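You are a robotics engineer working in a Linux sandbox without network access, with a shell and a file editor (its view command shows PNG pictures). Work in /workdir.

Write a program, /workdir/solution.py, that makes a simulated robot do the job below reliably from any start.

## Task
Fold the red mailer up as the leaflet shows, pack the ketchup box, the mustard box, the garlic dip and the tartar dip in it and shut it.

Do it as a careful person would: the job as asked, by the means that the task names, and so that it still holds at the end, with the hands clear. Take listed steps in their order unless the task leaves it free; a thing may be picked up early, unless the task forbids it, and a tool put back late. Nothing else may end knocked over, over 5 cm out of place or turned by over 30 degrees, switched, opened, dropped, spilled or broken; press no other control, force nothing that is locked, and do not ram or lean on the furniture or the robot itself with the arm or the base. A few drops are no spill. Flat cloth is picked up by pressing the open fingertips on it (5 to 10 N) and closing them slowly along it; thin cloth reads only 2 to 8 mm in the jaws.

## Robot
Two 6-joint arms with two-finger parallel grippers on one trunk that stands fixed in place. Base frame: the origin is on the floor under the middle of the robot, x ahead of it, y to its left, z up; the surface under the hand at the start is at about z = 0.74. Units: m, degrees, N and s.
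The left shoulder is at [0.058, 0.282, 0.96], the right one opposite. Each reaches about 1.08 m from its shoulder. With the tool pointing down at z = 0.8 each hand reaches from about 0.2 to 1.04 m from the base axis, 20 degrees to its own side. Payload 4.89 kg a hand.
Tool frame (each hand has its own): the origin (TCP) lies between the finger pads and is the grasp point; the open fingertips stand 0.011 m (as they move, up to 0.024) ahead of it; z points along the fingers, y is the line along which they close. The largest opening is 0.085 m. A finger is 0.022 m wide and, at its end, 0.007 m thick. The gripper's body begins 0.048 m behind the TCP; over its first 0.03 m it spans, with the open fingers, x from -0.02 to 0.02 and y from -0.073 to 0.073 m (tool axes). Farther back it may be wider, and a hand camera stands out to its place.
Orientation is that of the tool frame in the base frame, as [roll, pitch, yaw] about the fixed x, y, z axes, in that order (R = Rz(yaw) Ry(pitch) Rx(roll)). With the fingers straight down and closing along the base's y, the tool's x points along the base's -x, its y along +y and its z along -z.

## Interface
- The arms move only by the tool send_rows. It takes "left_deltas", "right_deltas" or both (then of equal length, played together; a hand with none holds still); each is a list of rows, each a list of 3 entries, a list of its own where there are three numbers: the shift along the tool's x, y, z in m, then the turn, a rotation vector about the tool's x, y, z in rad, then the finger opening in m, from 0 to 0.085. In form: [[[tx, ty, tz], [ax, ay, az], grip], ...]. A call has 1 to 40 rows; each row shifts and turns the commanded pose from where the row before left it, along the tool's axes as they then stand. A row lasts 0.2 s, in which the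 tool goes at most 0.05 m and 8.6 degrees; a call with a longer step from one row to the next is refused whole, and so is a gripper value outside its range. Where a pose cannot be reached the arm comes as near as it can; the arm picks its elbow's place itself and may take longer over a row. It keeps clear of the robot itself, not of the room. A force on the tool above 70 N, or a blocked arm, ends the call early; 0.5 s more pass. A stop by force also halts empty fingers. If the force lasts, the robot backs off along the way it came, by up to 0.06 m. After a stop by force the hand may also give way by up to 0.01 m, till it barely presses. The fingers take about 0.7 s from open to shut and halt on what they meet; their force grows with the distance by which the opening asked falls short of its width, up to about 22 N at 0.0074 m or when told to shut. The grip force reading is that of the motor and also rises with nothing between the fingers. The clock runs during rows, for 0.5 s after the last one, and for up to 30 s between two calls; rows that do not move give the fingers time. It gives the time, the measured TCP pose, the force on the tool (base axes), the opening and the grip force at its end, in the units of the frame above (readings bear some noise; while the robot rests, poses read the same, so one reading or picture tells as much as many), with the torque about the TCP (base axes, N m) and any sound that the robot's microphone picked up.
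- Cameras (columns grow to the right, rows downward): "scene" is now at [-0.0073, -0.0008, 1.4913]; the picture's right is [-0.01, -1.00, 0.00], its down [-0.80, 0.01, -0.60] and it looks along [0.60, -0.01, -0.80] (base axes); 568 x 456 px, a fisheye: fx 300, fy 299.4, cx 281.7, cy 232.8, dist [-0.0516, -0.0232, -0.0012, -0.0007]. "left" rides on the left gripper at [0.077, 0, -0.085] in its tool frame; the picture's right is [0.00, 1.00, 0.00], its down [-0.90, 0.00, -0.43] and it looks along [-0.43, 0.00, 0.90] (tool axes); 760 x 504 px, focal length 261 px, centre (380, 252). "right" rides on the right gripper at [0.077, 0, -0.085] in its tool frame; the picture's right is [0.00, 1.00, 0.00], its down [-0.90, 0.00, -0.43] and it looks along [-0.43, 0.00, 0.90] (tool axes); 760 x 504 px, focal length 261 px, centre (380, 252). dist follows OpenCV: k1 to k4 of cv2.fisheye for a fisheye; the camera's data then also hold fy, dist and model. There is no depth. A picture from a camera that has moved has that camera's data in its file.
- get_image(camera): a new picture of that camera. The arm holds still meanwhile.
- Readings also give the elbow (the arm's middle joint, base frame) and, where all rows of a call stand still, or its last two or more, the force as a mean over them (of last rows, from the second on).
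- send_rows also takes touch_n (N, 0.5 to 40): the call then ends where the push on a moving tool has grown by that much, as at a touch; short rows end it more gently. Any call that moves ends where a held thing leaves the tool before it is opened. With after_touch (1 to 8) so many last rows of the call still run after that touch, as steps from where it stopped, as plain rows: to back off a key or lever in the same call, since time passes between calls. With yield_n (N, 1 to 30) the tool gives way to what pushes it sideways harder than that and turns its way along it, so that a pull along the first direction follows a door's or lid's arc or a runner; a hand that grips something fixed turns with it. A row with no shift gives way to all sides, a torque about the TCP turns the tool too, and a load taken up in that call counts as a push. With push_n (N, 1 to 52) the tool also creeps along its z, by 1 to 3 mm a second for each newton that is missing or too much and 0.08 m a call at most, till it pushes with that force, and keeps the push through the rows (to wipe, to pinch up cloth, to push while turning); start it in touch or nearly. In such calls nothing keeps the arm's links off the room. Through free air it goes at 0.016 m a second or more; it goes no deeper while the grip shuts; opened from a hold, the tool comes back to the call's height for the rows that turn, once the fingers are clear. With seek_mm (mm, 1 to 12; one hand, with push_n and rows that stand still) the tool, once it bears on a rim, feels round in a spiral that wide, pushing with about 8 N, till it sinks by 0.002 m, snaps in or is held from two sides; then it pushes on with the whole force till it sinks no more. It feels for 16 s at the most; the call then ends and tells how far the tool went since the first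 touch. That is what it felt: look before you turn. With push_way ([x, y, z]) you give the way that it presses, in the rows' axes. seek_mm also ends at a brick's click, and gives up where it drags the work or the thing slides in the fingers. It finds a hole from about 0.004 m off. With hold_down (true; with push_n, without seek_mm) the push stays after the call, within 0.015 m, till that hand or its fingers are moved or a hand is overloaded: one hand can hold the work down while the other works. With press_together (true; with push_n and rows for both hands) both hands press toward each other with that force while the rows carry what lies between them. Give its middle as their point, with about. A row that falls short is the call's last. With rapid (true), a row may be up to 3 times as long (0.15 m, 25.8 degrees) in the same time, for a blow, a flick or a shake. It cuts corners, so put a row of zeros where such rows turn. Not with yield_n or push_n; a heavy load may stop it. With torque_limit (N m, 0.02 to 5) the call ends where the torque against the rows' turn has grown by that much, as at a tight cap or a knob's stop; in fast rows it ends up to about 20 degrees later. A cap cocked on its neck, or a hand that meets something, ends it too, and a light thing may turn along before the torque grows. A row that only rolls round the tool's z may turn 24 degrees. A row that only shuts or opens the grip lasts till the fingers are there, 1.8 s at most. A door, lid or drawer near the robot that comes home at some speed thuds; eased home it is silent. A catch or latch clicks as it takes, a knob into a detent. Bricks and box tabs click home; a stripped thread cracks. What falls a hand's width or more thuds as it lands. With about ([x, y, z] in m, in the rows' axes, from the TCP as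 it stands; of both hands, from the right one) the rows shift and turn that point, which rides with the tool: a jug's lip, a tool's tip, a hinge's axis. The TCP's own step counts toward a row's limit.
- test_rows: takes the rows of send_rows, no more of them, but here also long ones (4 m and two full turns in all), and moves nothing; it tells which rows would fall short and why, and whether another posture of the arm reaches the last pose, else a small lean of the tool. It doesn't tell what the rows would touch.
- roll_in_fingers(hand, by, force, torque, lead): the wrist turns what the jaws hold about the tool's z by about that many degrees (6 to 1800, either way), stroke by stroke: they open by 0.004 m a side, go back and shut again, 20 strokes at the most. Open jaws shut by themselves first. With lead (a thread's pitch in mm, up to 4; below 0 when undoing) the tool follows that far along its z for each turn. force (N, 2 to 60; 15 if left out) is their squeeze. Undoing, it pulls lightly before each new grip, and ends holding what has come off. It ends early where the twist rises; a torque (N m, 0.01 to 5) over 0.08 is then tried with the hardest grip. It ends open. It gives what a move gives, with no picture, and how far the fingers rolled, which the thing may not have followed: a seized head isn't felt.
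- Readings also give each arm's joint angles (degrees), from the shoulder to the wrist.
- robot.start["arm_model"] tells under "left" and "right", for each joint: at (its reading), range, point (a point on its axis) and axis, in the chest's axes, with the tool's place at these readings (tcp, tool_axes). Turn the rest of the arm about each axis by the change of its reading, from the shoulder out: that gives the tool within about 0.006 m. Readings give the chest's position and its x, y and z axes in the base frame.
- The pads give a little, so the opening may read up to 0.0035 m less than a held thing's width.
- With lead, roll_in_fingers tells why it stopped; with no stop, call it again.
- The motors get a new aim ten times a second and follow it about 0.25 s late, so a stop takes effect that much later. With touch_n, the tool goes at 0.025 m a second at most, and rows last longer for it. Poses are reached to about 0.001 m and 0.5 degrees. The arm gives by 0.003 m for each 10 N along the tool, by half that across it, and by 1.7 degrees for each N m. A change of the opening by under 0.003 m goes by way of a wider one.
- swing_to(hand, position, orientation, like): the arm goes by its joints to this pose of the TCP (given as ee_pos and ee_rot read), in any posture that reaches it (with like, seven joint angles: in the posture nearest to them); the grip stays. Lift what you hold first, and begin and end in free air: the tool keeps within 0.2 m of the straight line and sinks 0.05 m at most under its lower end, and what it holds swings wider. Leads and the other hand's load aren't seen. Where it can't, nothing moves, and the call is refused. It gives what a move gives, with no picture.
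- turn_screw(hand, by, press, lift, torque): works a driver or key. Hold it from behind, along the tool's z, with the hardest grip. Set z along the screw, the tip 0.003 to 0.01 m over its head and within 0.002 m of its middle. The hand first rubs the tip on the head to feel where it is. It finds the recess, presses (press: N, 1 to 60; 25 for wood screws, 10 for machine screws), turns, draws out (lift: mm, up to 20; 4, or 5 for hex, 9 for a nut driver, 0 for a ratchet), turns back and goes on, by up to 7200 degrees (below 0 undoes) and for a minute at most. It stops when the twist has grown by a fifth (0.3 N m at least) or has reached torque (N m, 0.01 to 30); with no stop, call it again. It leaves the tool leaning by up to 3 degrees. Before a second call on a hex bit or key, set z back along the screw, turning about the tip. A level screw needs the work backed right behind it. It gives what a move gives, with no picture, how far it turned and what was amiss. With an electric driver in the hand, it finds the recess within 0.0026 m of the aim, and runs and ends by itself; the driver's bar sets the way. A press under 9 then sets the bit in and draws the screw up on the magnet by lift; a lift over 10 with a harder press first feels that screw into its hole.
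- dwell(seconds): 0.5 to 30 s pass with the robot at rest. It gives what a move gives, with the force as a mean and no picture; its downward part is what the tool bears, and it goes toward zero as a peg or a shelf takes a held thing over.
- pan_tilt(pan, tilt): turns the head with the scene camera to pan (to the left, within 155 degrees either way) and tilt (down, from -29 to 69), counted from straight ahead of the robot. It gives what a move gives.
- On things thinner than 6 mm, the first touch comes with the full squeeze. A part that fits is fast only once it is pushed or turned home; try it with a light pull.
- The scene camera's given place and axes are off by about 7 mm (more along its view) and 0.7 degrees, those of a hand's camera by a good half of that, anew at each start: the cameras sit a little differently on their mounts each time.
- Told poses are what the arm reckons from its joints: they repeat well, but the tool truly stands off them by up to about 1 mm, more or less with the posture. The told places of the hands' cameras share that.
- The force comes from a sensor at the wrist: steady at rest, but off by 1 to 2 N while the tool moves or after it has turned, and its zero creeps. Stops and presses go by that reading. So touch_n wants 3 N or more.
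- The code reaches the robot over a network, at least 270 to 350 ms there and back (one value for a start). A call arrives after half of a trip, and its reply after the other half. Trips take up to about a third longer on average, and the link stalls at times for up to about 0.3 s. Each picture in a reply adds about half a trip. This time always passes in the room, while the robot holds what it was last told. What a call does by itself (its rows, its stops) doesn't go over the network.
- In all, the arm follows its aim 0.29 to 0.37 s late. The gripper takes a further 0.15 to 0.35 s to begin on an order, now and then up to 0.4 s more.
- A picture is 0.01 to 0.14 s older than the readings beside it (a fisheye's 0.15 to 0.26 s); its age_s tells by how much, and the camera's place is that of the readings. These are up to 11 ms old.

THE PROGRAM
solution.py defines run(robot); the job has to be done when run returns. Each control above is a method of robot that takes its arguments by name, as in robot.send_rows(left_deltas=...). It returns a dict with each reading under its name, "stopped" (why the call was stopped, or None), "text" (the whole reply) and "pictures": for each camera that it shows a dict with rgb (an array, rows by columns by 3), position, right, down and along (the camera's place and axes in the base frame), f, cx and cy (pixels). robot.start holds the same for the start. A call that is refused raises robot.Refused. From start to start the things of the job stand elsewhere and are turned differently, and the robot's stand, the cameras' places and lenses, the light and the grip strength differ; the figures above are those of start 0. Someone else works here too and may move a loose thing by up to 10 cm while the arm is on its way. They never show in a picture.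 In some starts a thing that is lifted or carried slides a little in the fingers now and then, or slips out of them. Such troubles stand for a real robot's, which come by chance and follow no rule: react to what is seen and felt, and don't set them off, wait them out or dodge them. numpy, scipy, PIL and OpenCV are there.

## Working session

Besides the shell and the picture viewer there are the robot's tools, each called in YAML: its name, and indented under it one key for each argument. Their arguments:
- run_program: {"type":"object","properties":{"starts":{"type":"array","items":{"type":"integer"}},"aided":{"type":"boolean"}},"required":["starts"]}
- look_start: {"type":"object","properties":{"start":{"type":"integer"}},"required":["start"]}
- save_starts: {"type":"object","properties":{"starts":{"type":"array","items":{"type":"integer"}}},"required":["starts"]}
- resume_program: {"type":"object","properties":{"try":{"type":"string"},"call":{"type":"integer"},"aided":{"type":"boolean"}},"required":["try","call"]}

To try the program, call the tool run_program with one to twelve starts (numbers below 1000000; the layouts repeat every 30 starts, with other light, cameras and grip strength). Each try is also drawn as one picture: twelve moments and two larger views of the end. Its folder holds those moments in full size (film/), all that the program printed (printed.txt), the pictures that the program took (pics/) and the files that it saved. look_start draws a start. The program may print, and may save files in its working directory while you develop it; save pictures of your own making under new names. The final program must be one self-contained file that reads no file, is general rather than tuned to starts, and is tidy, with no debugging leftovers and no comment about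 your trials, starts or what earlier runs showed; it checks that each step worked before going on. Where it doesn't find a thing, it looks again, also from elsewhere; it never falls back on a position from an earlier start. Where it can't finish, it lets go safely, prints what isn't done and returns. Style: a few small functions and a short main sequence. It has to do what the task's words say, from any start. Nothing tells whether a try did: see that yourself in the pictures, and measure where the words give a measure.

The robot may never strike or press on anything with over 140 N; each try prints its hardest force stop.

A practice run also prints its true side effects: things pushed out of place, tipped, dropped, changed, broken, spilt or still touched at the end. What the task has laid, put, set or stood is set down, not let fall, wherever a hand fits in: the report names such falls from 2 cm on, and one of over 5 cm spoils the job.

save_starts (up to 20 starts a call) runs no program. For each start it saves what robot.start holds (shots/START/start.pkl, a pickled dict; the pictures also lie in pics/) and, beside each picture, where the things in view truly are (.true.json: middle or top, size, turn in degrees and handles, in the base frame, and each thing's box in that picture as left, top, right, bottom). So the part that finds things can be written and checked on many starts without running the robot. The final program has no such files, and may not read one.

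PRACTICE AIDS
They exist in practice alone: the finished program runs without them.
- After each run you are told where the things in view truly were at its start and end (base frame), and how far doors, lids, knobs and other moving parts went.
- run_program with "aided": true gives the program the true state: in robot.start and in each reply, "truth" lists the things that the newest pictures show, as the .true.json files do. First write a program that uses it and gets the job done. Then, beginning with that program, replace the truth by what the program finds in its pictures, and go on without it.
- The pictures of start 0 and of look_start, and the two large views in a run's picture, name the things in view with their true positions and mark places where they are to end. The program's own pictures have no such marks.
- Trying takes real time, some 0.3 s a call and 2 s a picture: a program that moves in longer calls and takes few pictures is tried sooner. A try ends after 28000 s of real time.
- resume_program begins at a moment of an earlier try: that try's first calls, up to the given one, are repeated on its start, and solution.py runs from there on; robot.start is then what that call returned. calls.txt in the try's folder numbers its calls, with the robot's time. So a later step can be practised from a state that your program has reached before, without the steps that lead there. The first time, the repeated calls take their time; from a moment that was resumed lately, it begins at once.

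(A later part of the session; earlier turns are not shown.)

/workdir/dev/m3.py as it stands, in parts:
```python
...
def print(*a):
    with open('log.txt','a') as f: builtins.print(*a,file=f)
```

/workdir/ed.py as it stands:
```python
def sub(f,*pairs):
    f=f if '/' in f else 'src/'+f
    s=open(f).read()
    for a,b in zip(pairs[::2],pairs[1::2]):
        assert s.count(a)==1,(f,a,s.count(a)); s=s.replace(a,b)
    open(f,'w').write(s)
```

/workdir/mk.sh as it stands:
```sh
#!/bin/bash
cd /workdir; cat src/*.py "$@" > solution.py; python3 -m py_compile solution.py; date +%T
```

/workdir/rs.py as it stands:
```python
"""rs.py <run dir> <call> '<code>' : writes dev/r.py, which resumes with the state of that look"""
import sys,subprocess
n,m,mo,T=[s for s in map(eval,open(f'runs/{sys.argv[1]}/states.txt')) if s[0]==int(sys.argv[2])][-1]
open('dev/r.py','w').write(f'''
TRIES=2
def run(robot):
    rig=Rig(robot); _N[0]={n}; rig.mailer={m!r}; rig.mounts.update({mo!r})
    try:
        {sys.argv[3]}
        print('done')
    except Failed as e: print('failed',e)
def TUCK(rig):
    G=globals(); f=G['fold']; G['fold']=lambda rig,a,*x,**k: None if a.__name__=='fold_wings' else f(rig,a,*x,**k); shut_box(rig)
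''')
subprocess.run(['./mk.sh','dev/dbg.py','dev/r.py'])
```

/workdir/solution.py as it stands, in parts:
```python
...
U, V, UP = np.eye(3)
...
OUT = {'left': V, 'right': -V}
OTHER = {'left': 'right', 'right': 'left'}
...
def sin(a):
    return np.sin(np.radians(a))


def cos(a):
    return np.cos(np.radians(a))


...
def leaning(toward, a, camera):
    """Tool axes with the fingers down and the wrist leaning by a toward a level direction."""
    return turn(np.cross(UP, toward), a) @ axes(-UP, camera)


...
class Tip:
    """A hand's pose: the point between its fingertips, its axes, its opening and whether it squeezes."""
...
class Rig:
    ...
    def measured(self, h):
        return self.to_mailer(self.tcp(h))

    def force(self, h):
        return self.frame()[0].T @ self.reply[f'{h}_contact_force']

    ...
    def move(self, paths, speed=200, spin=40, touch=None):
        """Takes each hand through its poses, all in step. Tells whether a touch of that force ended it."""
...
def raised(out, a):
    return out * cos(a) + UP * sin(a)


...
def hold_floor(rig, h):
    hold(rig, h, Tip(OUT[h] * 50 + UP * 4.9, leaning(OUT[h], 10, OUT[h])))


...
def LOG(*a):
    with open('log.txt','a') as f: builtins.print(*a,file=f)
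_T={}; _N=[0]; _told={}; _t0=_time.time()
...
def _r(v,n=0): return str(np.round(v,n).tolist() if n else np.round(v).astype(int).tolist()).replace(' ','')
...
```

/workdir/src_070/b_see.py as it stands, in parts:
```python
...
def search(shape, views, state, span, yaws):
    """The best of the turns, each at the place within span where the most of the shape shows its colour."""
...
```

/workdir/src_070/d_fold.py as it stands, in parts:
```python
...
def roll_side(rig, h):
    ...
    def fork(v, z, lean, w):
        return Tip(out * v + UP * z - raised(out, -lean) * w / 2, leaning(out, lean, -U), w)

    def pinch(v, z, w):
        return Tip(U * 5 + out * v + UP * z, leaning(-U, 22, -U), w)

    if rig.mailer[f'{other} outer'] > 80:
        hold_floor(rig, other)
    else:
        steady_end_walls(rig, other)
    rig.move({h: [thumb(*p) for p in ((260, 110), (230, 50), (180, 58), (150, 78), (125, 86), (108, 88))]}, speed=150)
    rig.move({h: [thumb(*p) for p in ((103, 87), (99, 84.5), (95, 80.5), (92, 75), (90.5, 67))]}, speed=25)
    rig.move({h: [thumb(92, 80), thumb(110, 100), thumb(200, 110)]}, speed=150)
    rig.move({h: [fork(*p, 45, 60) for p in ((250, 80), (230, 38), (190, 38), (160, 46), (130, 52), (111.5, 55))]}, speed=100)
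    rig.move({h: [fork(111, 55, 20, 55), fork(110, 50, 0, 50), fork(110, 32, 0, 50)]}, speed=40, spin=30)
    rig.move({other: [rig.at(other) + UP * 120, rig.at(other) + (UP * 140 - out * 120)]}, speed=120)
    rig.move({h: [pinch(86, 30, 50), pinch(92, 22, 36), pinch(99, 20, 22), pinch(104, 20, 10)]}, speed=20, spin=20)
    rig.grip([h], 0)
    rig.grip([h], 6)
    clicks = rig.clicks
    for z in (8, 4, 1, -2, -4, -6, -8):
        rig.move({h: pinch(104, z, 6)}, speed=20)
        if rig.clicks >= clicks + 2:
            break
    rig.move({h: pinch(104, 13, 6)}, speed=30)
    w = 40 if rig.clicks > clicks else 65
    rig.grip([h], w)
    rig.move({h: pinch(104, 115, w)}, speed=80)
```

View /workdir/runs/070_start2/film.png

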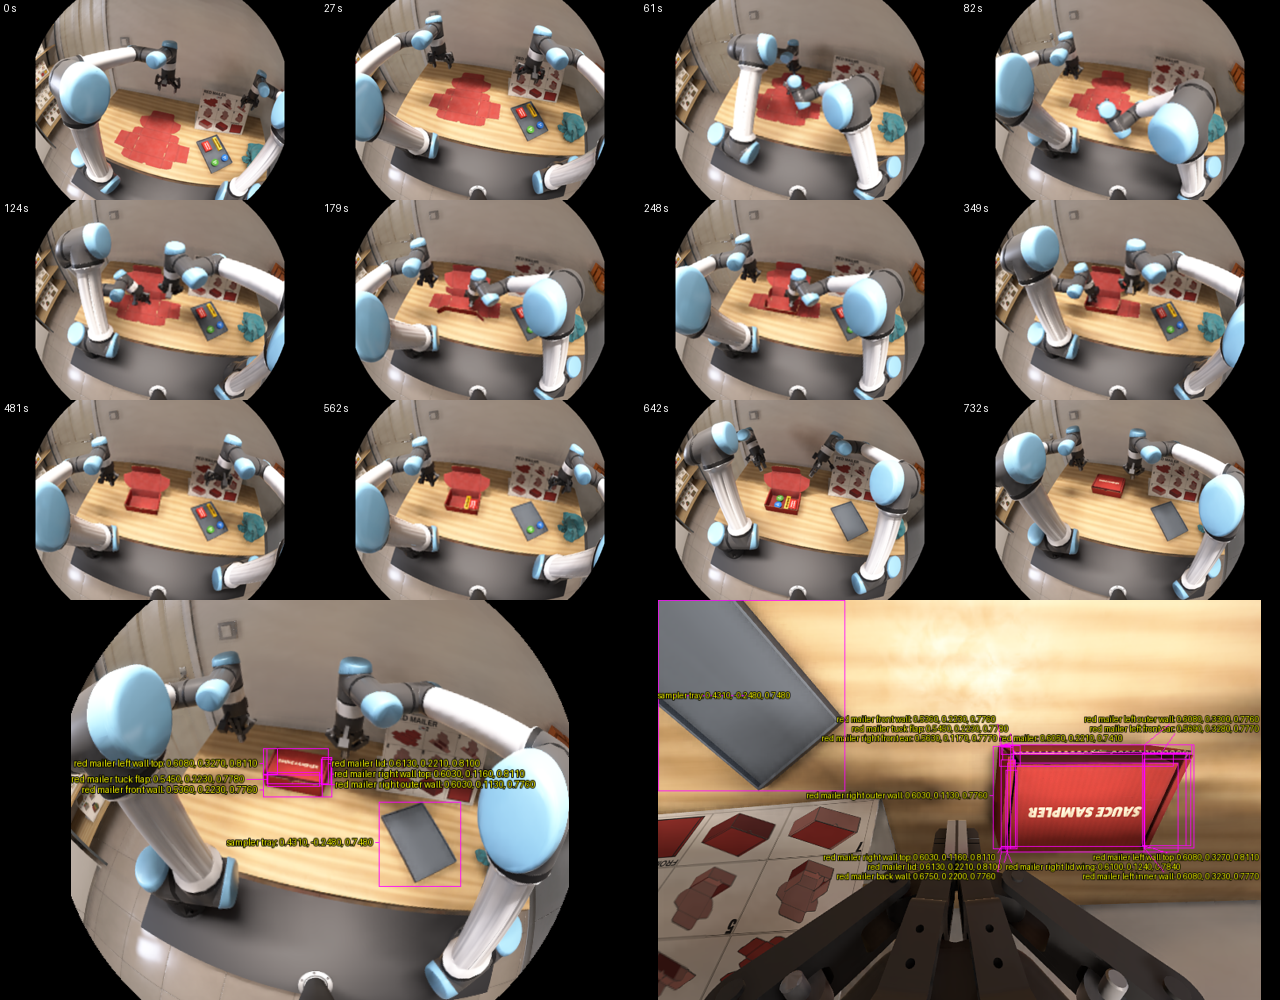

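```bash
cd /workdir && cat > th.py <<'E'
import glob,re,sys
for d in sorted(sum([glob.glob(f'runs/{r}_*') for r in sys.argv[1:]],[])):
    L=open(d+'/log.txt').read().split('\n'); S={}; n=0; err=''
    for l in L:
        for k,v in re.findall(r' ([A-Z]+)=(-?\d+)',l): S[k]=int(v)
        if l.startswith('@@ #'): n=0; err=(re.search(r'err\S+',l) or [''])[0]; pre=dict(S)
        if ' roll_side ' in l and l[0]=='#':
            n+=1; m=re.search(r'\|([lr])(\S+) w(\d+) F(\S+)',l); H=m[1].upper()
            if n==1: o=f"{d[5:]:12}{H} {err:19} FW{S.get('FW')} BW{S.get('BW')} {m[2]:14}"; HH=H
            if n==2: o+=f" {m[2]:13}F{m[4]:12}"
            if n in(2,3,5): o+=f" {S.get(HH+'OW')}/{S.get(HH+'WT')}/{S.get(HH+'IW')}"
            if n==7: print(o,'w',m[3])
E
python3 th.py 063 070
```

```text
063_start10 L err[1.1,0.3,-0.3]   FW83 BW84 [1,115,86]     [1,99,76]    F[-7,1,32]    87/18/104 45/6/54 88/10/126 w 18
063_start10 R err[1.5,0.9,0.3]    FW85 BW83 [0,-112,86]    [0,-94,72]   F[-2,-1,16]   90/72/56 47/35/40 90/63/71 w 10
063_start13 L err[-1.0,0.1,0.3]   FW85 BW83 [-1,114,85]    [0,97,72]    F[-4,-1,27]   87/76/54 46/38/46 88/62/75 w 13
063_start13 R err[-0.1,0.5,-0.4]  FW85 BW85 [0,-115,87]    [0,-97,76]   F[-4,0,22]    89/15/99 45/2/52 87/9/126 w 13
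063_start16 L err[0.6,-1.5,-0.2]  FW87 BW88 [0,114,86]     [0,97,72]    F[-5,1,19]    88/82/47 46/42/41 90/70/65 w 10
063_start16 R err[0.4,-1.4,0.3]   FW85 BW83 [-1,-113,85]   [0,-94,72]   F[-2,-1,15]   88/74/57 46/36/42 88/64/72 w 9
063_start2  L err[-1.2,-0.4,-0.2] FW90 BW86 [0,113,86]     [0,96,72]    F[-6,0,20]    87/85/45 46/43/41 89/71/64 w 14
063_start2  R err[-0.5,-0.6,-0.5] FW86 BW84 [0,-113,85]    [1,-94,73]   F[-4,0,16]    88/75/52 46/38/42 89/64/71 w 11
063_start27 L err[-2.2,1.5,0.1]   FW86 BW82 [1,115,86]     [1,98,74]    F[-7,1,27]    85/62/59 44/30/45 87/52/86 w 17
063_start27 R err[-1.6,1.8,-0.5]  FW86 BW84 [-2,-114,87]   [-1,-95,73]  F[-3,0,16]    89/71/50 46/34/39 90/65/68 w 11
063_start28 L err[1.8,-0.7,0.1]   FW87 BW87 [1,114,86]     [1,96,72]    F[-4,2,22]    88/83/50 46/43/42 89/69/67 w 10
063_start28 R err[2.3,-0.2,-0.6]  FW85 BW84 [-1,-114,87]   [-1,-95,75]  F[-1,0,18]    88/59/71 45/35/44 88/60/78 w 9
063_start5  L err[1.7,1.3,-0.4]   FW89 BW88 [0,112,86]     [0,95,72]    F[-7,2,24]    86/80/48 45/40/46 88/63/72 w 14
063_start5  R err[3.9,0.7,-0.7]   FW83 BW83 [-1,-113,85]   [-1,-94,73]  F[-2,-1,15]   89/73/50 47/37/40 90/64/71 w 10
063_start8  L err[0.4,-2.0,0.2]   FW92 BW87 [0,113,85]     [0,96,72]    F[-5,0,24]    89/74/62 46/37/41 88/64/73 w 14
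063_start8  R err[0.2,-1.9,-0.2]  FW87 BW83 [-1,-114,85]   [0,-95,72]   F[-1,-1,19]   87/78/52 45/38/40 87/70/68 w 11
070_start0  L err[0.9,0.1,0.4]    FW85 BW87 [1,114,86]     [2,97,72]    F[-5,0,21]    86/78/47 45/39/38 87/71/65 w 11
070_start0  R err[1.5,0.4,0.1]    FW85 BW83 [0,-114,86]    [0,-95,72]   F[-2,2,16]    88/72/55 46/36/42 89/61/74 w 11
070_start1  L err[1.3,-0.7,0.4]   FW85 BW85 [-1,114,85]    [0,96,72]    F[-1,2,22]    87/82/43 46/42/40 88/70/67 w 24
070_start1  R err[0.3,-0.4,-0.1]  FW85 BW84 [-1,-113,86]   [0,-94,73]   F[-3,1,14]    88/65/63 46/35/42 88/62/74 w 9
070_start13 L err[-1.2,-0.2,-0.5] FW85 BW82 [1,113,86]     [1,96,72]    F[-3,-1,23]   88/76/54 46/38/43 89/64/72 w 13
070_start13 R err[-0.5,0.2,0.2]   FW85 BW84 [-1,-113,87]   [-1,-94,76]  F[-3,-1,22]   90/21/94 46/7/48 82/11/102 w 65
070_start14 L err[-0.3,-0.3,0.5]  FW85 BW84 [1,114,85]     [1,97,72]    F[-3,2,25]    84/80/38 46/41/41 88/68/68 w 10
070_start14 R err[-0.4,-0.2,0.2]  FW85 BW84 [1,-113,86]    [1,-95,72]   F[-4,-1,14]   88/76/52 46/37/37 89/70/65 w 11
070_start2  L err[-1.2,-0.2,0.2]  FW92 BW86 [1,113,86]     [1,95,72]    F[-5,0,22]    88/78/52 46/39/42 89/65/70 w 14
070_start2  R err[-1.2,-0.7,-0.1] FW86 BW84 [-1,-115,85]   [0,-96,73]   F[-4,-1,19]   85/75/47 45/38/39 87/69/69 w 10
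070_start27 L err[-1.9,1.6,0.6]   FW88 BW84 [1,113,86]     [1,97,72]    F[-6,0,26]    85/75/51 44/38/47 87/60/77 w 14
070_start27 R err[-1.3,1.4,0.1]   FW86 BW84 [1,-112,85]    [1,-94,73]   F[-2,0,18]    91/66/52 47/32/37 89/64/69 w 10
070_start29 L err[-1.4,0.8,0.2]   FW84 BW83 [0,114,86]     [1,96,72]    F[-5,-3,23]   87/75/57 46/38/44 88/64/73 w 14
070_start29 R err[-0.9,1.0,-0.4]  FW84 BW83 [1,-113,86]    [2,-94,72]   F[-2,0,14]    89/74/53 46/36/38 90/68/66 w 9
070_start3  L err[-2.0,-0.9,0.4]  FW86 BW83 [0,112,85]     [1,95,72]    F[-5,0,23]    88/79/46 47/40/40 90/65/70 w 11
070_start3  R err[-0.9,-0.4,0.1]  FW86 BW85 [-1,-115,87]   [-1,-96,75]  F[-1,1,18]    89/57/64 46/35/42 89/62/73 w 9
```

```bash
cd /workdir && python3 - <<'E'
from ed import sub
sub('d_fold.py',"((103, 87), (99, 84.5), (95, 80.5), (92, 75), (90.5, 67))","((103, 86), (99.5, 82), (97, 77), (95, 72), (91.5, 66.5))",
"fork(110, 50, 0, 50), fork(110, 32, 0, 50)]","fork(110, 50, 0, 47), fork(110, 35, 0, 40)]",
"[pinch(86, 30, 50), pinch(92, 22, 36), pinch(99, 20, 22), pinch(104, 20, 10)]","[pinch(91, 33, 40), pinch(95, 25, 30), pinch(100, 20, 20), pinch(104, 20, 10)]",
"w = 40 if rig.clicks > clicks else 65","w = 40 if rig.clicks > clicks else 85")
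E
python3 rs.py 070_start13 210 "roll_side(rig,'right')"
```

```text
03:57:01
```

resume_program:
  try: "070_start13"
  call: 210
  aided: true

```text
start 13: the program ran to its end; ended at 530 s after 20 calls; force stops 0; side effects: none; picture: runs/071_start13/film.png
truly, at the start (base frame, m): red mailer middle [0.501, 0.198, 0.741], turned 53.0 degrees; ketchup box middle [0.344, -0.303, 0.758], turned 170.0 degrees; red mailer inside top [0.498, 0.2, 0.743], turned 53.0 degrees; mustard box middle [0.369, -0.221, 0.758], turned 170.0 degrees; garlic dip middle [0.477, -0.329, 0.758], turned 80.0 degrees; tartar dip middle [0.492, -0.246, 0.758], turned 80.0 degrees; mailer leaflet middle [0.727, -0.213, 0.873], turned -104.0 degrees; red mailer right front ear middle [0.662, 0.244, 0.741], turned to -0.0 degrees (shut 90.0, open 0.0); red mailer right outer wall middle [0.588, 0.311, 0.741], turned to 0.0 degrees (shut 90.0, open 0.0); red mailer right wall top middle [0.611, 0.341, 0.741], turned to 0.0 degrees (shut 90.0, open 0.0); red mailer front wall middle [0.581, 0.136, 0.741], turned to 0.0 degrees (shut 90.0, open 0.0); red mailer right inner wall middle [0.633, 0.371, 0.741], turned to 0.0 degrees (shut 90.0, open 0.0); sampler tray middle [0.415, -0.275, 0.748], turned 80.0 degrees; red mailer right back ear middle [0.504, 0.365, 0.741], turned to 0.0 degrees (shut 90.0, open 0.0); red mailer back wall middle [0.421, 0.259, 0.741], turned to -0.0 degrees (shut 90.0, open 0.0); teal t-shirt middle [0.411, -0.569, 0.784], its own corners (two of the hem, then the upper outer ends) [[0.423, -0.638, 0.741], [0.419, -0.428, 0.749], [0.472, -0.515, 0.741], [0.462, -0.554, 0.741]], the middle of its top edge [0.484, -0.499, 0.741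], 14% lying open
truly, at the end (base frame, m): red mailer middle [0.453, 0.222, 0.741], turned -87.0 degrees; ketchup box middle [0.344, -0.303, 0.758], turned 170.0 degrees; red mailer inside top [0.457, 0.222, 0.743], turned -87.0 degrees; mustard box middle [0.369, -0.221, 0.758], turned 170.0 degrees; garlic dip middle [0.477, -0.329, 0.758], turned 80.0 degrees; tartar dip middle [0.492, -0.246, 0.758], turned 80.0 degrees; red mailer right wall top middle [0.457, 0.117, 0.811], turned to 79.4 degrees (shut 90.0, open 0.0); red mailer right inner wall middle [0.457, 0.121, 0.778], turned to 99.9 degrees (shut 90.0, open 0.0); red mailer right outer wall middle [0.458, 0.114, 0.776], turned to 89.6 degrees (shut 90.0, open 0.0); red mailer right lid wing middle [0.558, 0.104, 0.871], turned to 0.1 degrees (shut 90.0, open 0.0); red mailer right front ear middle [0.418, 0.115, 0.777], turned to 89.6 degrees (shut 90.0, open 0.0); red mailer right back ear middle [0.497, 0.119, 0.777], turned to 89.6 degrees (shut 90.0, open 0.0); red mailer left wall top middle [0.448, 0.327, 0.811], turned to 85.9 degrees (shut 90.0, open 0.0); red mailer left lid wing middle [0.547, 0.35, 0.871], turned to 0.1 degrees (shut 90.0, open 0.0); red mailer left outer wall middle [0.448, 0.331, 0.776], turned to 89.6 degrees (shut 90.0, open 0.0); red mailer left inner wall middle [0.448, 0.324, 0.777], turned to 93.5 degrees (shut 90.0, open 0.0)
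truly, parts that move: red mailer right front ear turns from 90 (shut) to 0 (open) degrees: -0 at the start, -72.7 to 160.7 on the way, 89.6 at the end; red mailer right outer wall turns from 90 (shut) to 0 (open) degrees: 0 at the start, -0.1 to 90.3 on the way, 89.6 at the end; red mailer right wall top turns from 90 (shut) to 0 (open) degrees: 0 at the start, -2.8 to 80.5 on the way, 79.4 at the end; red mailer front wall turns from 90 (shut) to 0 (open) degrees: 0 at the start, 0 to 160.9 on the way, 84.5 at the end; red mailer right inner wall turns from 90 (shut) to 0 (open) degrees: 0 at the start, 0 to 109.7 on the way, 99.9 at the end; red mailer right back ear turns from 90 (shut) to 0 (open) degrees: 0 at the start, -25.6 to 154.2 on the way, 89.6 at the end; red mailer back wall turns from 90 (shut) to 0 (open) degrees: -0 at the start, -0 to 149.5 on the way, 84.4 at the end; red mailer right lid wing turns from 90 (shut) to 0 (open) degrees: 0 at the start, 0 to 0.2 on the way, 0.1 at the end
done
```

```bash
cd /workdir; cut -c1-200 runs/071*/log.txt
```

```text
#211 487s hold |l[0,50,19] w0 F[0,0,3] BW=84 FW=84 L=-18 LBE=90 LFE=90 LIW=93 LOW=90 LWT=86 M=[454,222,741,2,0] RFE=86 RIW=41 ROW=36 gar=[477,-329,758,80,0] ket=[344,-303,758,170,0] mus=[369,-221,758,
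   confirm ag0.69 [0.2,0.0,-0.2]
#213 490s hold |l[0,51,4]z4.1 w0 F[-8,-1,37] 
#214 491s hold |l[0,51,4]z4.1 w0 F[-8,-1,38] 
#215 494s roll_side (l[-7,-1,39]) |r[-1,-112,86] w0 F[0,-1,-1] RBE=89 RFE=89 RIW=47 ROW=83 RWT=3
#216 498s roll_side (l[-6,-1,37]) |r[0,-95,72] w0 F[-2,1,16] RIW=58 ROW=88 RWT=75
#217 500s roll_side (l[-7,0,39]) |r[-1,-204,108] w0 F[-1,1,0] RIW=44 ROW=46 RWT=38
#218 503s roll_side (l[-7,-1,38]) |r[-1,-90,75] w60 F[-1,-1,-1] ROW=87
#219 506s roll_side (l[-6,-1,37]) |r[-1,-90,35] w40 F[0,0,2] RIW=75 ROW=89 RWT=65
#220 510s roll_side |l[0,170,132] w0 F[1,0,2] 
#221 513s roll_side |r[5,-104,21] w9 F[0,1,3] M=[454,224,741,2,0] RIW=110 RWT=70
#222 515s roll_side |r[5,-104,20] w9 F[1,0,4] 
#223 518s roll_side |r[5,-104,20] w9 F[0,0,0] 
#224 519s roll_side |r[5,-104,17] w9 F[-3,-5,22] 
#225 520s roll_side |r[6,-104,13] w9 F[-2,-6,22] RIW=108 RWT=72
#226 522s roll_side |r[6,-104,11] w9 F[-1,-5,24] RIW=106 RWT=75
#227 523s roll_side |r[6,-103,10] w9 F[-1,-6,28] !!heard: click, click RIW=100 RWT=80
#228 525s roll_side |r[4,-104,13] w9 F[0,0,0] M=[452,223,744,2,1]
#229 527s roll_side |r[4,-104,15] w40 F[0,0,0] M=[453,222,741,3,0]
#230 530s roll_side |r[5,-104,115] w40 F[-1,-1,-1] 
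```

```bash
cd /workdir && python3 rs.py 070_start13 210 "rig.mailer['y']+=2; roll_side(rig,'right')"
```

```text
04:13:18
```

resume_program:
  try: "070_start13"
  call: 210
  aided: true

```text
start 13: the program ran to its end; ended at 531 s after 22 calls; force stops 0; side effects: none; picture: runs/072_start13/film.png
truly, at the start (base frame, m): red mailer middle [0.501, 0.198, 0.741], turned 53.0 degrees; ketchup box middle [0.344, -0.303, 0.758], turned 170.0 degrees; red mailer inside top [0.498, 0.2, 0.743], turned 53.0 degrees; mustard box middle [0.369, -0.221, 0.758], turned 170.0 degrees; garlic dip middle [0.477, -0.329, 0.758], turned 80.0 degrees; tartar dip middle [0.492, -0.246, 0.758], turned 80.0 degrees; mailer leaflet middle [0.727, -0.213, 0.873], turned -104.0 degrees; red mailer right front ear middle [0.662, 0.244, 0.741], turned to -0.0 degrees (shut 90.0, open 0.0); red mailer right outer wall middle [0.588, 0.311, 0.741], turned to 0.0 degrees (shut 90.0, open 0.0); red mailer right wall top middle [0.611, 0.341, 0.741], turned to 0.0 degrees (shut 90.0, open 0.0); red mailer front wall middle [0.581, 0.136, 0.741], turned to 0.0 degrees (shut 90.0, open 0.0); red mailer right inner wall middle [0.633, 0.371, 0.741], turned to 0.0 degrees (shut 90.0, open 0.0); sampler tray middle [0.415, -0.275, 0.748], turned 80.0 degrees; red mailer right back ear middle [0.504, 0.365, 0.741], turned to 0.0 degrees (shut 90.0, open 0.0); red mailer back wall middle [0.421, 0.259, 0.741], turned to -0.0 degrees (shut 90.0, open 0.0); teal t-shirt middle [0.411, -0.569, 0.784], its own corners (two of the hem, then the upper outer ends) [[0.423, -0.638, 0.741], [0.419, -0.428, 0.749], [0.472, -0.515, 0.741], [0.462, -0.554, 0.741]],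 the middle of its top edge [0.484, -0.499, 0.741], 14% lying open
truly, at the end (base frame, m): red mailer middle [0.454, 0.224, 0.741], turned -87.0 degrees; ketchup box middle [0.344, -0.303, 0.758], turned 170.0 degrees; red mailer inside top [0.458, 0.225, 0.743], turned -87.0 degrees; mustard box middle [0.369, -0.221, 0.758], turned 170.0 degrees; garlic dip middle [0.477, -0.329, 0.758], turned 80.0 degrees; tartar dip middle [0.492, -0.246, 0.758], turned 80.0 degrees; red mailer right wall top middle [0.459, 0.119, 0.811], turned to 79.3 degrees (shut 90.0, open 0.0); red mailer right inner wall middle [0.459, 0.123, 0.778], turned to 100.0 degrees (shut 90.0, open 0.0); red mailer right outer wall middle [0.459, 0.116, 0.776], turned to 89.7 degrees (shut 90.0, open 0.0); red mailer right front ear middle [0.419, 0.117, 0.777], turned to 89.6 degrees (shut 90.0, open 0.0); red mailer right lid wing middle [0.559, 0.106, 0.871], turned to 0.1 degrees (shut 90.0, open 0.0); red mailer right back ear middle [0.499, 0.121, 0.777], turned to 89.6 degrees (shut 90.0, open 0.0); red mailer left lid wing middle [0.547, 0.352, 0.871], turned to 0.1 degrees (shut 90.0, open 0.0); red mailer left wall top middle [0.448, 0.33, 0.811], turned to 85.9 degrees (shut 90.0, open 0.0); red mailer left outer wall middle [0.448, 0.333, 0.776], turned to 89.6 degrees (shut 90.0, open 0.0); red mailer lid middle [0.553, 0.229, 0.87], turned to -18.1 degrees (shut 90.0, open 0.0)
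truly, parts that move: red mailer right front ear turns from 90 (shut) to 0 (open) degrees: -0 at the start, -0 to 90 on the way, 89.6 at the end; red mailer right outer wall turns from 90 (shut) to 0 (open) degrees: 0 at the start, 0 to 90.3 on the way, 89.7 at the end; red mailer right wall top turns from 90 (shut) to 0 (open) degrees: 0 at the start, 0 to 80.3 on the way, 79.3 at the end; red mailer front wall turns from 90 (shut) to 0 (open) degrees: 0 at the start, 0 to 84.5 on the way, 84.4 at the end; red mailer right inner wall turns from 90 (shut) to 0 (open) degrees: 0 at the start, 0 to 110.8 on the way, 100 at the end; red mailer right back ear turns from 90 (shut) to 0 (open) degrees: 0 at the start, 0 to 90 on the way, 89.6 at the end; red mailer back wall turns from 90 (shut) to 0 (open) degrees: -0 at the start, -0 to 84.5 on the way, 84.4 at the end; red mailer right lid wing turns from 90 (shut) to 0 (open) degrees: 0.1 at the start, 0.1 to 0.1 on the way, 0.1 at the end
done
```

```bash
cd /workdir && python3 rs.py 070_start13 210 "rig.mailer['y']-=4; roll_side(rig,'right')"
```

```text
04:15:31
```

resume_program:
  try: "070_start13"
  call: 210
  aided: true

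```text
start 13: the program ran to its end; ended at 531 s after 23 calls; force stops 0; side effects: none; picture: runs/073_start13/film.png
truly, at the start (base frame, m): red mailer middle [0.501, 0.198, 0.741], turned 53.0 degrees; ketchup box middle [0.344, -0.303, 0.758], turned 170.0 degrees; red mailer inside top [0.498, 0.2, 0.743], turned 53.0 degrees; mustard box middle [0.369, -0.221, 0.758], turned 170.0 degrees; garlic dip middle [0.477, -0.329, 0.758], turned 80.0 degrees; tartar dip middle [0.492, -0.246, 0.758], turned 80.0 degrees; mailer leaflet middle [0.727, -0.213, 0.873], turned -104.0 degrees; red mailer right front ear middle [0.662, 0.244, 0.741], turned to -0.0 degrees (shut 90.0, open 0.0); red mailer right outer wall middle [0.588, 0.311, 0.741], turned to 0.0 degrees (shut 90.0, open 0.0); red mailer right wall top middle [0.611, 0.341, 0.741], turned to 0.0 degrees (shut 90.0, open 0.0); red mailer front wall middle [0.581, 0.136, 0.741], turned to 0.0 degrees (shut 90.0, open 0.0); red mailer right inner wall middle [0.633, 0.371, 0.741], turned to 0.0 degrees (shut 90.0, open 0.0); sampler tray middle [0.415, -0.275, 0.748], turned 80.0 degrees; red mailer right back ear middle [0.504, 0.365, 0.741], turned to 0.0 degrees (shut 90.0, open 0.0); red mailer back wall middle [0.421, 0.259, 0.741], turned to -0.0 degrees (shut 90.0, open 0.0); teal t-shirt middle [0.411, -0.569, 0.784], its own corners (two of the hem, then the upper outer ends) [[0.423, -0.638, 0.741], [0.419, -0.428, 0.749], [0.472, -0.515, 0.741], [0.462, -0.554, 0.741]], the middle of its top edge [0.484, -0.499, 0.741], 14% lying open
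truly, at the end (base frame, m): red mailer middle [0.457, 0.216, 0.741], turned -87.0 degrees; ketchup box middle [0.344, -0.303, 0.758], turned 170.0 degrees; red mailer inside top [0.461, 0.216, 0.743], turned -87.0 degrees; mustard box middle [0.369, -0.221, 0.758], turned 170.0 degrees; garlic dip middle [0.477, -0.329, 0.758], turned 80.0 degrees; tartar dip middle [0.492, -0.246, 0.758], turned 80.0 degrees; red mailer right inner wall middle [0.463, 0.098, 0.81], turned to 78.1 degrees (shut 90.0, open 0.0); red mailer right wall top middle [0.464, 0.065, 0.799], turned to 36.7 degrees (shut 90.0, open 0.0); red mailer right front ear middle [0.422, 0.107, 0.777], turned to 86.0 degrees (shut 90.0, open 0.0); red mailer right back ear middle [0.502, 0.11, 0.777], turned to 83.2 degrees (shut 90.0, open 0.0); red mailer right outer wall middle [0.463, 0.087, 0.769], turned to 51.5 degrees (shut 90.0, open 0.0); red mailer right lid wing middle [0.561, 0.098, 0.871], turned to 0.1 degrees (shut 90.0, open 0.0); red mailer left wall top middle [0.452, 0.321, 0.811], turned to 85.8 degrees (shut 90.0, open 0.0); red mailer left lid wing middle [0.549, 0.344, 0.871], turned to 0.1 degrees (shut 90.0, open 0.0); red mailer left outer wall middle [0.451, 0.325, 0.776], turned to 89.6 degrees (shut 90.0, open 0.0); red mailer left inner wall middle [0.452, 0.318, 0.777], turned to 93.6 degrees (shut 90.0, open 0.0)
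truly, parts that move: red mailer right front ear turns from 90 (shut) to 0 (open) degrees: -0 at the start, -0 to 90 on the way, 86 at the end; red mailer right outer wall turns from 90 (shut) to 0 (open) degrees: 0 at the start, 0 to 90.4 on the way, 51.5 at the end; red mailer right wall top turns from 90 (shut) to 0 (open) degrees: 0 at the start, 0 to 69.1 on the way, 36.7 at the end; red mailer front wall turns from 90 (shut) to 0 (open) degrees: 0 at the start, 0 to 84.8 on the way, 84.8 at the end; red mailer right inner wall turns from 90 (shut) to 0 (open) degrees: 0 at the start, 0 to 132.4 on the way, 78.1 at the end; red mailer right back ear turns from 90 (shut) to 0 (open) degrees: 0 at the start, 0 to 90 on the way, 83.2 at the end; red mailer back wall turns from 90 (shut) to 0 (open) degrees: -0 at the start, -0 to 84.8 on the way, 84.8 at the end; red mailer right lid wing turns from 90 (shut) to 0 (open) degrees: 0.1 at the start, 0.1 to 0.1 on the way, 0.1 at the end
done
```

```bash
cd /workdir; for r in 072 073; do grep roll_side runs/$r*/log.txt | cut -c1-160; done
```

```text
#215 494s roll_side (l[-7,-2,42]) |r[-1,-113,86] w0 F[0,-1,-1] RBE=89 RFE=89 RIW=47 ROW=84 RWT=3
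#216 498s roll_side (l[-6,-1,41]) |r[-1,-95,72] w0 F[-5,1,17] RIW=53 ROW=89 RWT=75
#217 500s roll_side (l[-7,-1,41]) |r[-1,-204,108] w0 F[0,1,-1] RIW=43 ROW=47 RWT=38
#218 503s roll_side (l[-7,-1,41]) |r[-1,-91,76] w60 F[0,-1,-2] ROW=88
#220 508s roll_side (l[1,0,8]) |r[0,-90,36] w40 F[0,-3,4] RIW=74 ROW=90 RWT=65
#221 511s roll_side |l[0,172,144] w0 F[0,0,3] M=[455,225,741,2,0]
#222 515s roll_side |r[5,-104,21] w11 F[0,1,0] RIW=109 RWT=69
#223 516s roll_side |r[5,-104,21] w9 F[0,0,0] RIW=111
#224 518s roll_side |r[5,-104,21] w9 F[0,0,0] 
#225 520s roll_side |r[5,-104,18] w10 F[-2,-5,22] 
#226 521s roll_side |r[6,-104,14] w10 F[-2,-6,23] RWT=71
#227 522s roll_side |r[6,-104,12] w10 F[-1,-5,23] RIW=109
#228 523s roll_side |r[6,-104,11] w10 F[-2,-6,26] RIW=101 RWT=79
#229 524s roll_side |r[6,-104,10] w10 F[-2,-6,30] !!heard: click, click 
#230 527s roll_side |r[4,-104,14] w10 F[0,0,0] M=[453,225,745,3,1]
#231 529s roll_side |r[4,-104,15] w41 F[0,0,0] M=[454,224,741,3,0]
#232 531s roll_side |r[4,-104,117] w41 F[0,0,0] 
#215 494s roll_side (l[-5,-4,38]) |r[-1,-113,86] w0 F[0,-1,0] RBE=88 RFE=88 RIW=49 ROW=80 RWT=3
#216 498s roll_side (l[-5,-4,37]) |r[-1,-95,76] w0 F[-6,0,25] RIW=107 ROW=88 RWT=14
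#217 500s roll_side (l[-6,-3,38]) |r[-1,-205,108] w0 F[0,1,-1] RIW=56 ROW=45 RWT=2
#218 503s roll_side (l[-6,-4,38]) |r[-1,-91,76] w60 F[-1,0,-1] RIW=69 ROW=83 RWT=4
#219 506s roll_side (l[-6,-3,37]) |r[-1,-90,36] w40 F[0,1,2] RBE=90 RFE=90 RIW=132 ROW=89 RWT=10
#220 510s roll_side |l[0,171,132] w0 F[1,0,3] M=[454,220,741,2,0]
#221 513s roll_side |r[6,-103,23] w12 F[0,2,5] M=[457,219,742,3,0] RIW=124 RWT=52
#222 515s roll_side |r[6,-104,22] w9 F[2,-1,5] RIW=122 RWT=58
#223 516s roll_side |r[6,-104,22] w9 F[0,0,0] 
#224 518s roll_side |r[6,-104,21] w9 F[-5,-7,30] RIW=120 RWT=60
#225 519s roll_side |r[6,-104,21] w9 F[-6,-8,37] 
#226 520s roll_side |r[6,-104,19] w9 F[-3,-8,38] 
#227 522s roll_side |r[6,-104,15] w9 F[-3,-8,38] RIW=118
#228 523s roll_side |r[6,-104,13] w9 F[-3,-7,37] RWT=62
#229 524s roll_side |r[7,-104,13] w9 F[-4,-8,42] RIW=116 RWT=64
#230 525s roll_side |r[7,-103,12] w9 F[-5,-9,44] RIW=113 RWT=67
#231 527s roll_side |r[6,-104,13] w9 F[1,0,2] RIW=111 RWT=69
#232 529s roll_side |r[0,-104,25] w85 F[0,-1,3] M=[456,217,741,3,0] RIW=91 RWT=50
#233 531s roll_side |r[5,-104,115] w85 F[0,-1,0] RBE=83 RFE=86 RIW=78 ROW=52 RWT=37
```

```bash
cd /workdir && cat > dev/x.py <<'E'

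def TH(rig,path,h='right',lean=25):
    out=OUT[h]
    def thumb(v, z): return Tip(out * v + UP * z + raised(out, -lean) * 5, leaning(out, lean, -U))
    hold_floor(rig,OTHER[h])
    rig.move({h: [thumb(*p) for p in ((260, 110), (230, 50), (180, 58))]}, speed=150)
    for p in path:
        rig.move({h:thumb(*p)},speed=25 if p[0]<108 else 100)
        ow,wt,iw=[_T[f'{h} {k}']['now'] for k in('outer wall','wall top','inner wall')]
        A=np.array([108.3,1.5])+69*np.array([cos(ow),sin(ow)]); B=A+6.7*np.array([cos(ow+wt),sin(ow+wt)]); a=ow+wt+iw
        m=rig.measured(h).p; c=np.array([m@out+OFF,m[2]]); e=np.array([cos(a),sin(a)]); n=np.array([sin(a),-cos(a)])
        LOG('XX',p,f'{ow:.0f}/{wt:.0f}/{iw:.0f} alpha{180-a:.0f}','B',_r(B,1),'tip',_r(c,1),'d,n',_r([(c-B)@e,(c-B)@n],1),'F',_r(rig.force(h)))
E
python3 rs.py 070_start13 210 "rig.mailer['y']-=4; globals().update(OFF=4); TH(rig,[(150,78),(125,86),(108,88),(103,86),(101,84),(99.5,82),(98,79.5),(97,77),(96,74.5),(95,72),(93,69),(91.5,66.5),(88,64),(86,61)])"; cat dev/x.py >> solution.py
```

```text
04:17:45
```

resume_program:
  try: "070_start13"
  call: 210
  aided: true

```text
start 13: the program ran to its end; ended at 511 s after 19 calls; force stops 0; side effects: sampler is still touched; sampler right inner is still touched; sampler right roll is still touched; picture: runs/074_start13/film.png
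truly, at the start (base frame, m): red mailer middle [0.501, 0.198, 0.741], turned 53.0 degrees; ketchup box middle [0.344, -0.303, 0.758], turned 170.0 degrees; red mailer inside top [0.498, 0.2, 0.743], turned 53.0 degrees; mustard box middle [0.369, -0.221, 0.758], turned 170.0 degrees; garlic dip middle [0.477, -0.329, 0.758], turned 80.0 degrees; tartar dip middle [0.492, -0.246, 0.758], turned 80.0 degrees; mailer leaflet middle [0.727, -0.213, 0.873], turned -104.0 degrees; red mailer right front ear middle [0.662, 0.244, 0.741], turned to -0.0 degrees (shut 90.0, open 0.0); red mailer right outer wall middle [0.588, 0.311, 0.741], turned to 0.0 degrees (shut 90.0, open 0.0); red mailer right wall top middle [0.611, 0.341, 0.741], turned to 0.0 degrees (shut 90.0, open 0.0); red mailer front wall middle [0.581, 0.136, 0.741], turned to 0.0 degrees (shut 90.0, open 0.0); red mailer right inner wall middle [0.633, 0.371, 0.741], turned to 0.0 degrees (shut 90.0, open 0.0); sampler tray middle [0.415, -0.275, 0.748], turned 80.0 degrees; red mailer right back ear middle [0.504, 0.365, 0.741], turned to 0.0 degrees (shut 90.0, open 0.0); red mailer back wall middle [0.421, 0.259, 0.741], turned to -0.0 degrees (shut 90.0, open 0.0); teal t-shirt middle [0.411, -0.569, 0.784], its own corners (two of the hem, then the upper outer ends) [[0.423, -0.638, 0.741], [0.419, -0.428, 0.749], [0.472, -0.515, 0.741], [0.462, -0.554, 0.741]], the middle of its top edge [0.484, -0.499, 0.741], 14% lying open
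truly, at the end (base frame, m): red mailer middle [0.455, 0.222, 0.741], turned -88.0 degrees; ketchup box middle [0.344, -0.303, 0.758], turned 170.0 degrees; red mailer inside top [0.459, 0.223, 0.743], turned -88.0 degrees; mustard box middle [0.369, -0.221, 0.758], turned 170.0 degrees; garlic dip middle [0.477, -0.329, 0.758], turned 80.0 degrees; tartar dip middle [0.492, -0.246, 0.758], turned 80.0 degrees; red mailer right wall top middle [0.459, 0.116, 0.814], turned to 11.2 degrees (shut 90.0, open 0.0); red mailer right inner wall middle [0.458, 0.146, 0.801], turned to 107.0 degrees (shut 90.0, open 0.0); red mailer left inner wall middle [0.45, 0.324, 0.777], turned to 93.5 degrees (shut 90.0, open 0.0); red mailer left outer wall middle [0.45, 0.331, 0.776], turned to 89.6 degrees (shut 90.0, open 0.0); red mailer right outer wall middle [0.459, 0.115, 0.776], turned to 90.8 degrees (shut 90.0, open 0.0); red mailer left front ear middle [0.41, 0.326, 0.777], turned to 89.5 degrees (shut 90.0, open 0.0); red mailer left wall top middle [0.45, 0.328, 0.811], turned to 85.9 degrees (shut 90.0, open 0.0); red mailer right front ear middle [0.419, 0.119, 0.777], turned to 96.1 degrees (shut 90.0, open 0.0); red mailer right back ear middle [0.499, 0.122, 0.777], turned to 96.0 degrees (shut 90.0, open 0.0); red mailer front wall middle [0.385, 0.219, 0.776], turned to 84.5 degrees (shut 90.0, open 0.0)
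truly, parts that move: red mailer right front ear turns from 90 (shut) to 0 (open) degrees: -0 at the start, -0 to 96.1 on the way, 96.1 at the end; red mailer right outer wall turns from 90 (shut) to 0 (open) degrees: 0 at the start, 0 to 90.8 on the way, 90.8 at the end; red mailer right wall top turns from 90 (shut) to 0 (open) degrees: 0 at the start, 0 to 13 on the way, 11.2 at the end; red mailer front wall turns from 90 (shut) to 0 (open) degrees: 0 at the start, 0 to 84.5 on the way, 84.5 at the end; red mailer right inner wall turns from 90 (shut) to 0 (open) degrees: 0 at the start, 0 to 107.6 on the way, 107 at the end; red mailer right back ear turns from 90 (shut) to 0 (open) degrees: 0 at the start, 0 to 96 on the way, 96 at the end; red mailer back wall turns from 90 (shut) to 0 (open) degrees: -0 at the start, -0 to 84.5 on the way, 84.5 at the end; red mailer right lid wing turns from 90 (shut) to 0 (open) degrees: 0.1 at the start, 0.1 to 0.1 on the way, 0.1 at the end
done
```

```bash
cd /workdir && grep XX runs/074*/log.txt
```

```text
XX (150, 78) 53/2/45 alpha81 B [154.0,61.8] tip [158.8,75.9] d,n [13.1,7.1] F [0,0,-1]
XX (125, 86) 68/3/51 alpha58 B [136.8,71.6] tip [133.7,83.7] d,n [11.9,3.6] F [-1,-1,0]
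XX (108, 88) 79/4/52 alpha46 B [122.8,75.8] tip [117.0,86.1] d,n [11.4,3.1] F [-2,0,-1]
XX (103, 86) 80/5/60 alpha34 B [120.6,76.2] tip [112.4,84.3] d,n [11.4,2.1] F [-1,-1,2]
XX (101, 84) 81/6/65 alpha27 B [119.0,76.4] tip [109.8,83.1] d,n [11.3,1.7] F [-1,-1,3]
XX (99.5, 82) 82/7/68 alpha22 B [117.6,76.6] tip [107.6,82.2] d,n [11.3,1.5] F [-1,-1,6]
XX (98, 79.5) 83/8/74 alpha14 B [116.9,76.6] tip [106.2,81.0] d,n [11.5,1.5] F [-2,-1,8]
XX (97, 77) 83/11/83 alpha4 B [116.5,76.6] tip [105.3,79.5] d,n [11.4,2.1] F [-1,-1,11]
XX (96, 74.5) 83/13/92 alpha-7 B [115.8,76.7] tip [104.6,78.1] d,n [11.0,2.8] F [-2,-1,12]
XX (95, 72) 84/13/104 alpha-21 B [114.7,76.8] tip [103.9,76.6] d,n [10.2,3.7] F [-2,-1,14]
XX (93, 69) 86/13/108 alpha-26 B [112.3,76.9] tip [101.4,76.3] d,n [10.1,4.3] F [-4,-1,21]
XX (91.5, 66.5) 87/13/108 alpha-27 B [110.8,77.0] tip [99.8,76.4] d,n [10.1,4.5] F [-4,-1,27]
XX (88, 64) 90/10/108 alpha-28 B [106.6,77.1] tip [95.6,76.2] d,n [10.0,4.4] F [-6,-1,32]
XX (86, 61) 91/11/107 alpha-29 B [106.0,77.0] tip [94.9,76.3] d,n [10.0,4.7] F [-6,-3,38]
```

```bash
cd /workdir; python3 - <<'E'
from ed import sub
sub('d_fold.py',"((103, 86), (99.5, 82), (97, 77), (95, 72), (91.5, 66.5))","((99, 85), (95, 82), (92, 77), (90.3, 71.5), (90, 66.5))",
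"(230, 50), (180, 58), (150, 78), (125, 86), (108, 88))","(230, 48), (180, 54), (150, 74), (125, 82), (108, 85))")
sub('dev/x.py',"(230, 50), (180, 58)","(230, 48), (180, 54)")
E
python3 rs.py 070_start13 210 "rig.mailer['y']-=4; globals().update(OFF=4); TH(rig,[(150,74),(125,82),(108,85),(99,85),(95,82),(92,77),(90.3,71.5),(90,66.5)])"; cat dev/x.py >> solution.py
```

```text
04:19:49
```

resume_program:
  try: "070_start13"
  call: 210
  aided: true

```text
start 13: the program ran to its end; ended at 505 s after 13 calls; force stops 0; side effects: sampler is still touched; sampler right roll is still touched; sampler right inner is still touched; picture: runs/075_start13/film.png
truly, at the start (base frame, m): red mailer middle [0.501, 0.198, 0.741], turned 53.0 degrees; ketchup box middle [0.344, -0.303, 0.758], turned 170.0 degrees; red mailer inside top [0.498, 0.2, 0.743], turned 53.0 degrees; mustard box middle [0.369, -0.221, 0.758], turned 170.0 degrees; garlic dip middle [0.477, -0.329, 0.758], turned 80.0 degrees; tartar dip middle [0.492, -0.246, 0.758], turned 80.0 degrees; mailer leaflet middle [0.727, -0.213, 0.873], turned -104.0 degrees; red mailer right front ear middle [0.662, 0.244, 0.741], turned to -0.0 degrees (shut 90.0, open 0.0); red mailer right outer wall middle [0.588, 0.311, 0.741], turned to 0.0 degrees (shut 90.0, open 0.0); red mailer right wall top middle [0.611, 0.341, 0.741], turned to 0.0 degrees (shut 90.0, open 0.0); red mailer front wall middle [0.581, 0.136, 0.741], turned to 0.0 degrees (shut 90.0, open 0.0); red mailer right inner wall middle [0.633, 0.371, 0.741], turned to 0.0 degrees (shut 90.0, open 0.0); sampler tray middle [0.415, -0.275, 0.748], turned 80.0 degrees; red mailer right back ear middle [0.504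, 0.365, 0.741], turned to 0.0 degrees (shut 90.0, open 0.0); red mailer back wall middle [0.421, 0.259, 0.741], turned to -0.0 degrees (shut 90.0, open 0.0); teal t-shirt middle [0.411, -0.569, 0.784], its own corners (two of the hem, then the upper outer ends) [[0.423, -0.638, 0.741], [0.419, -0.428, 0.749], [0.472, -0.515, 0.741], [0.462, -0.554, 0.741]], the middle of its top edge [0.484, -0.499, 0.741], 14% lying open
truly, at the end (base frame, m): red mailer middle [0.454, 0.222, 0.741], turned -88.0 degrees; ketchup box middle [0.344, -0.303, 0.758], turned 170.0 degrees; red mailer inside top [0.458, 0.223, 0.743], turned -88.0 degrees; mustard box middle [0.369, -0.221, 0.758], turned 170.0 degrees; garlic dip middle [0.477, -0.329, 0.758], turned 80.0 degrees; tartar dip middle [0.492, -0.246, 0.758], turned 80.0 degrees; red mailer right wall top middle [0.459, 0.116, 0.811], turned to 88.7 degrees (shut 90.0, open 0.0); red mailer left inner wall middle [0.45, 0.324, 0.777], turned to 93.5 degrees (shut 90.0, open 0.0); red mailer right inner wall middle [0.458, 0.142, 0.786], turned to 49.0 degrees (shut 90.0, open 0.0); red mailer right outer wall middle [0.459, 0.113, 0.776], turned to 88.3 degrees (shut 90.0, open 0.0); red mailer left outer wall middle [0.45, 0.331, 0.776], turned to 89.6 degrees (shut 90.0, open 0.0); red mailer right front ear middle [0.419, 0.116, 0.777], turned to 89.3 degrees (shut 90.0, open 0.0); red mailer left front ear middle [0.41, 0.326, 0.777], turned to 89.5 degrees (shut 90.0, open 0.0); red mailer right back ear middle [0.499, 0.119, 0.777], turned to 89.3 degrees (shut 90.0, open 0.0); red mailer left wall top middle [0.45, 0.328, 0.811], turned to 85.9 degrees (shut 90.0, open 0.0); red mailer front wall middle [0.385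, 0.219, 0.776], turned to 84.5 degrees (shut 90.0, open 0.0)
truly, parts that move: red mailer right front ear turns from 90 (shut) to 0 (open) degrees: -0 at the start, -0 to 100.9 on the way, 89.3 at the end; red mailer right outer wall turns from 90 (shut) to 0 (open) degrees: 0 at the start, 0 to 91.2 on the way, 88.3 at the end; red mailer right wall top turns from 90 (shut) to 0 (open) degrees: 0 at the start, 0 to 88.7 on the way, 88.7 at the end; red mailer front wall turns from 90 (shut) to 0 (open) degrees: 0 at the start, 0 to 84.5 on the way, 84.5 at the end; red mailer right inner wall turns from 90 (shut) to 0 (open) degrees: 0 at the start, 0 to 68 on the way, 49 at the end; red mailer right back ear turns from 90 (shut) to 0 (open) degrees: 0 at the start, 0 to 100.7 on the way, 89.3 at the end; red mailer back wall turns from 90 (shut) to 0 (open) degrees: -0 at the start, -0 to 84.5 on the way, 84.5 at the end; red mailer right lid wing turns from 90 (shut) to 0 (open) degrees: 0.1 at the start, 0.1 to 0.1 on the way, 0.1 at the end
done
```

```bash
cd /workdir && python3 rs.py 070_start13 210 "rig.mailer['y']+=2; globals().update(OFF=-2); TH(rig,[(150,74),(125,82),(108,85),(99,85),(95,82),(92,77),(90.3,71.5),(90,66.5)])"; cat dev/x.py >> solution.py
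```

```text
04:21:36
```

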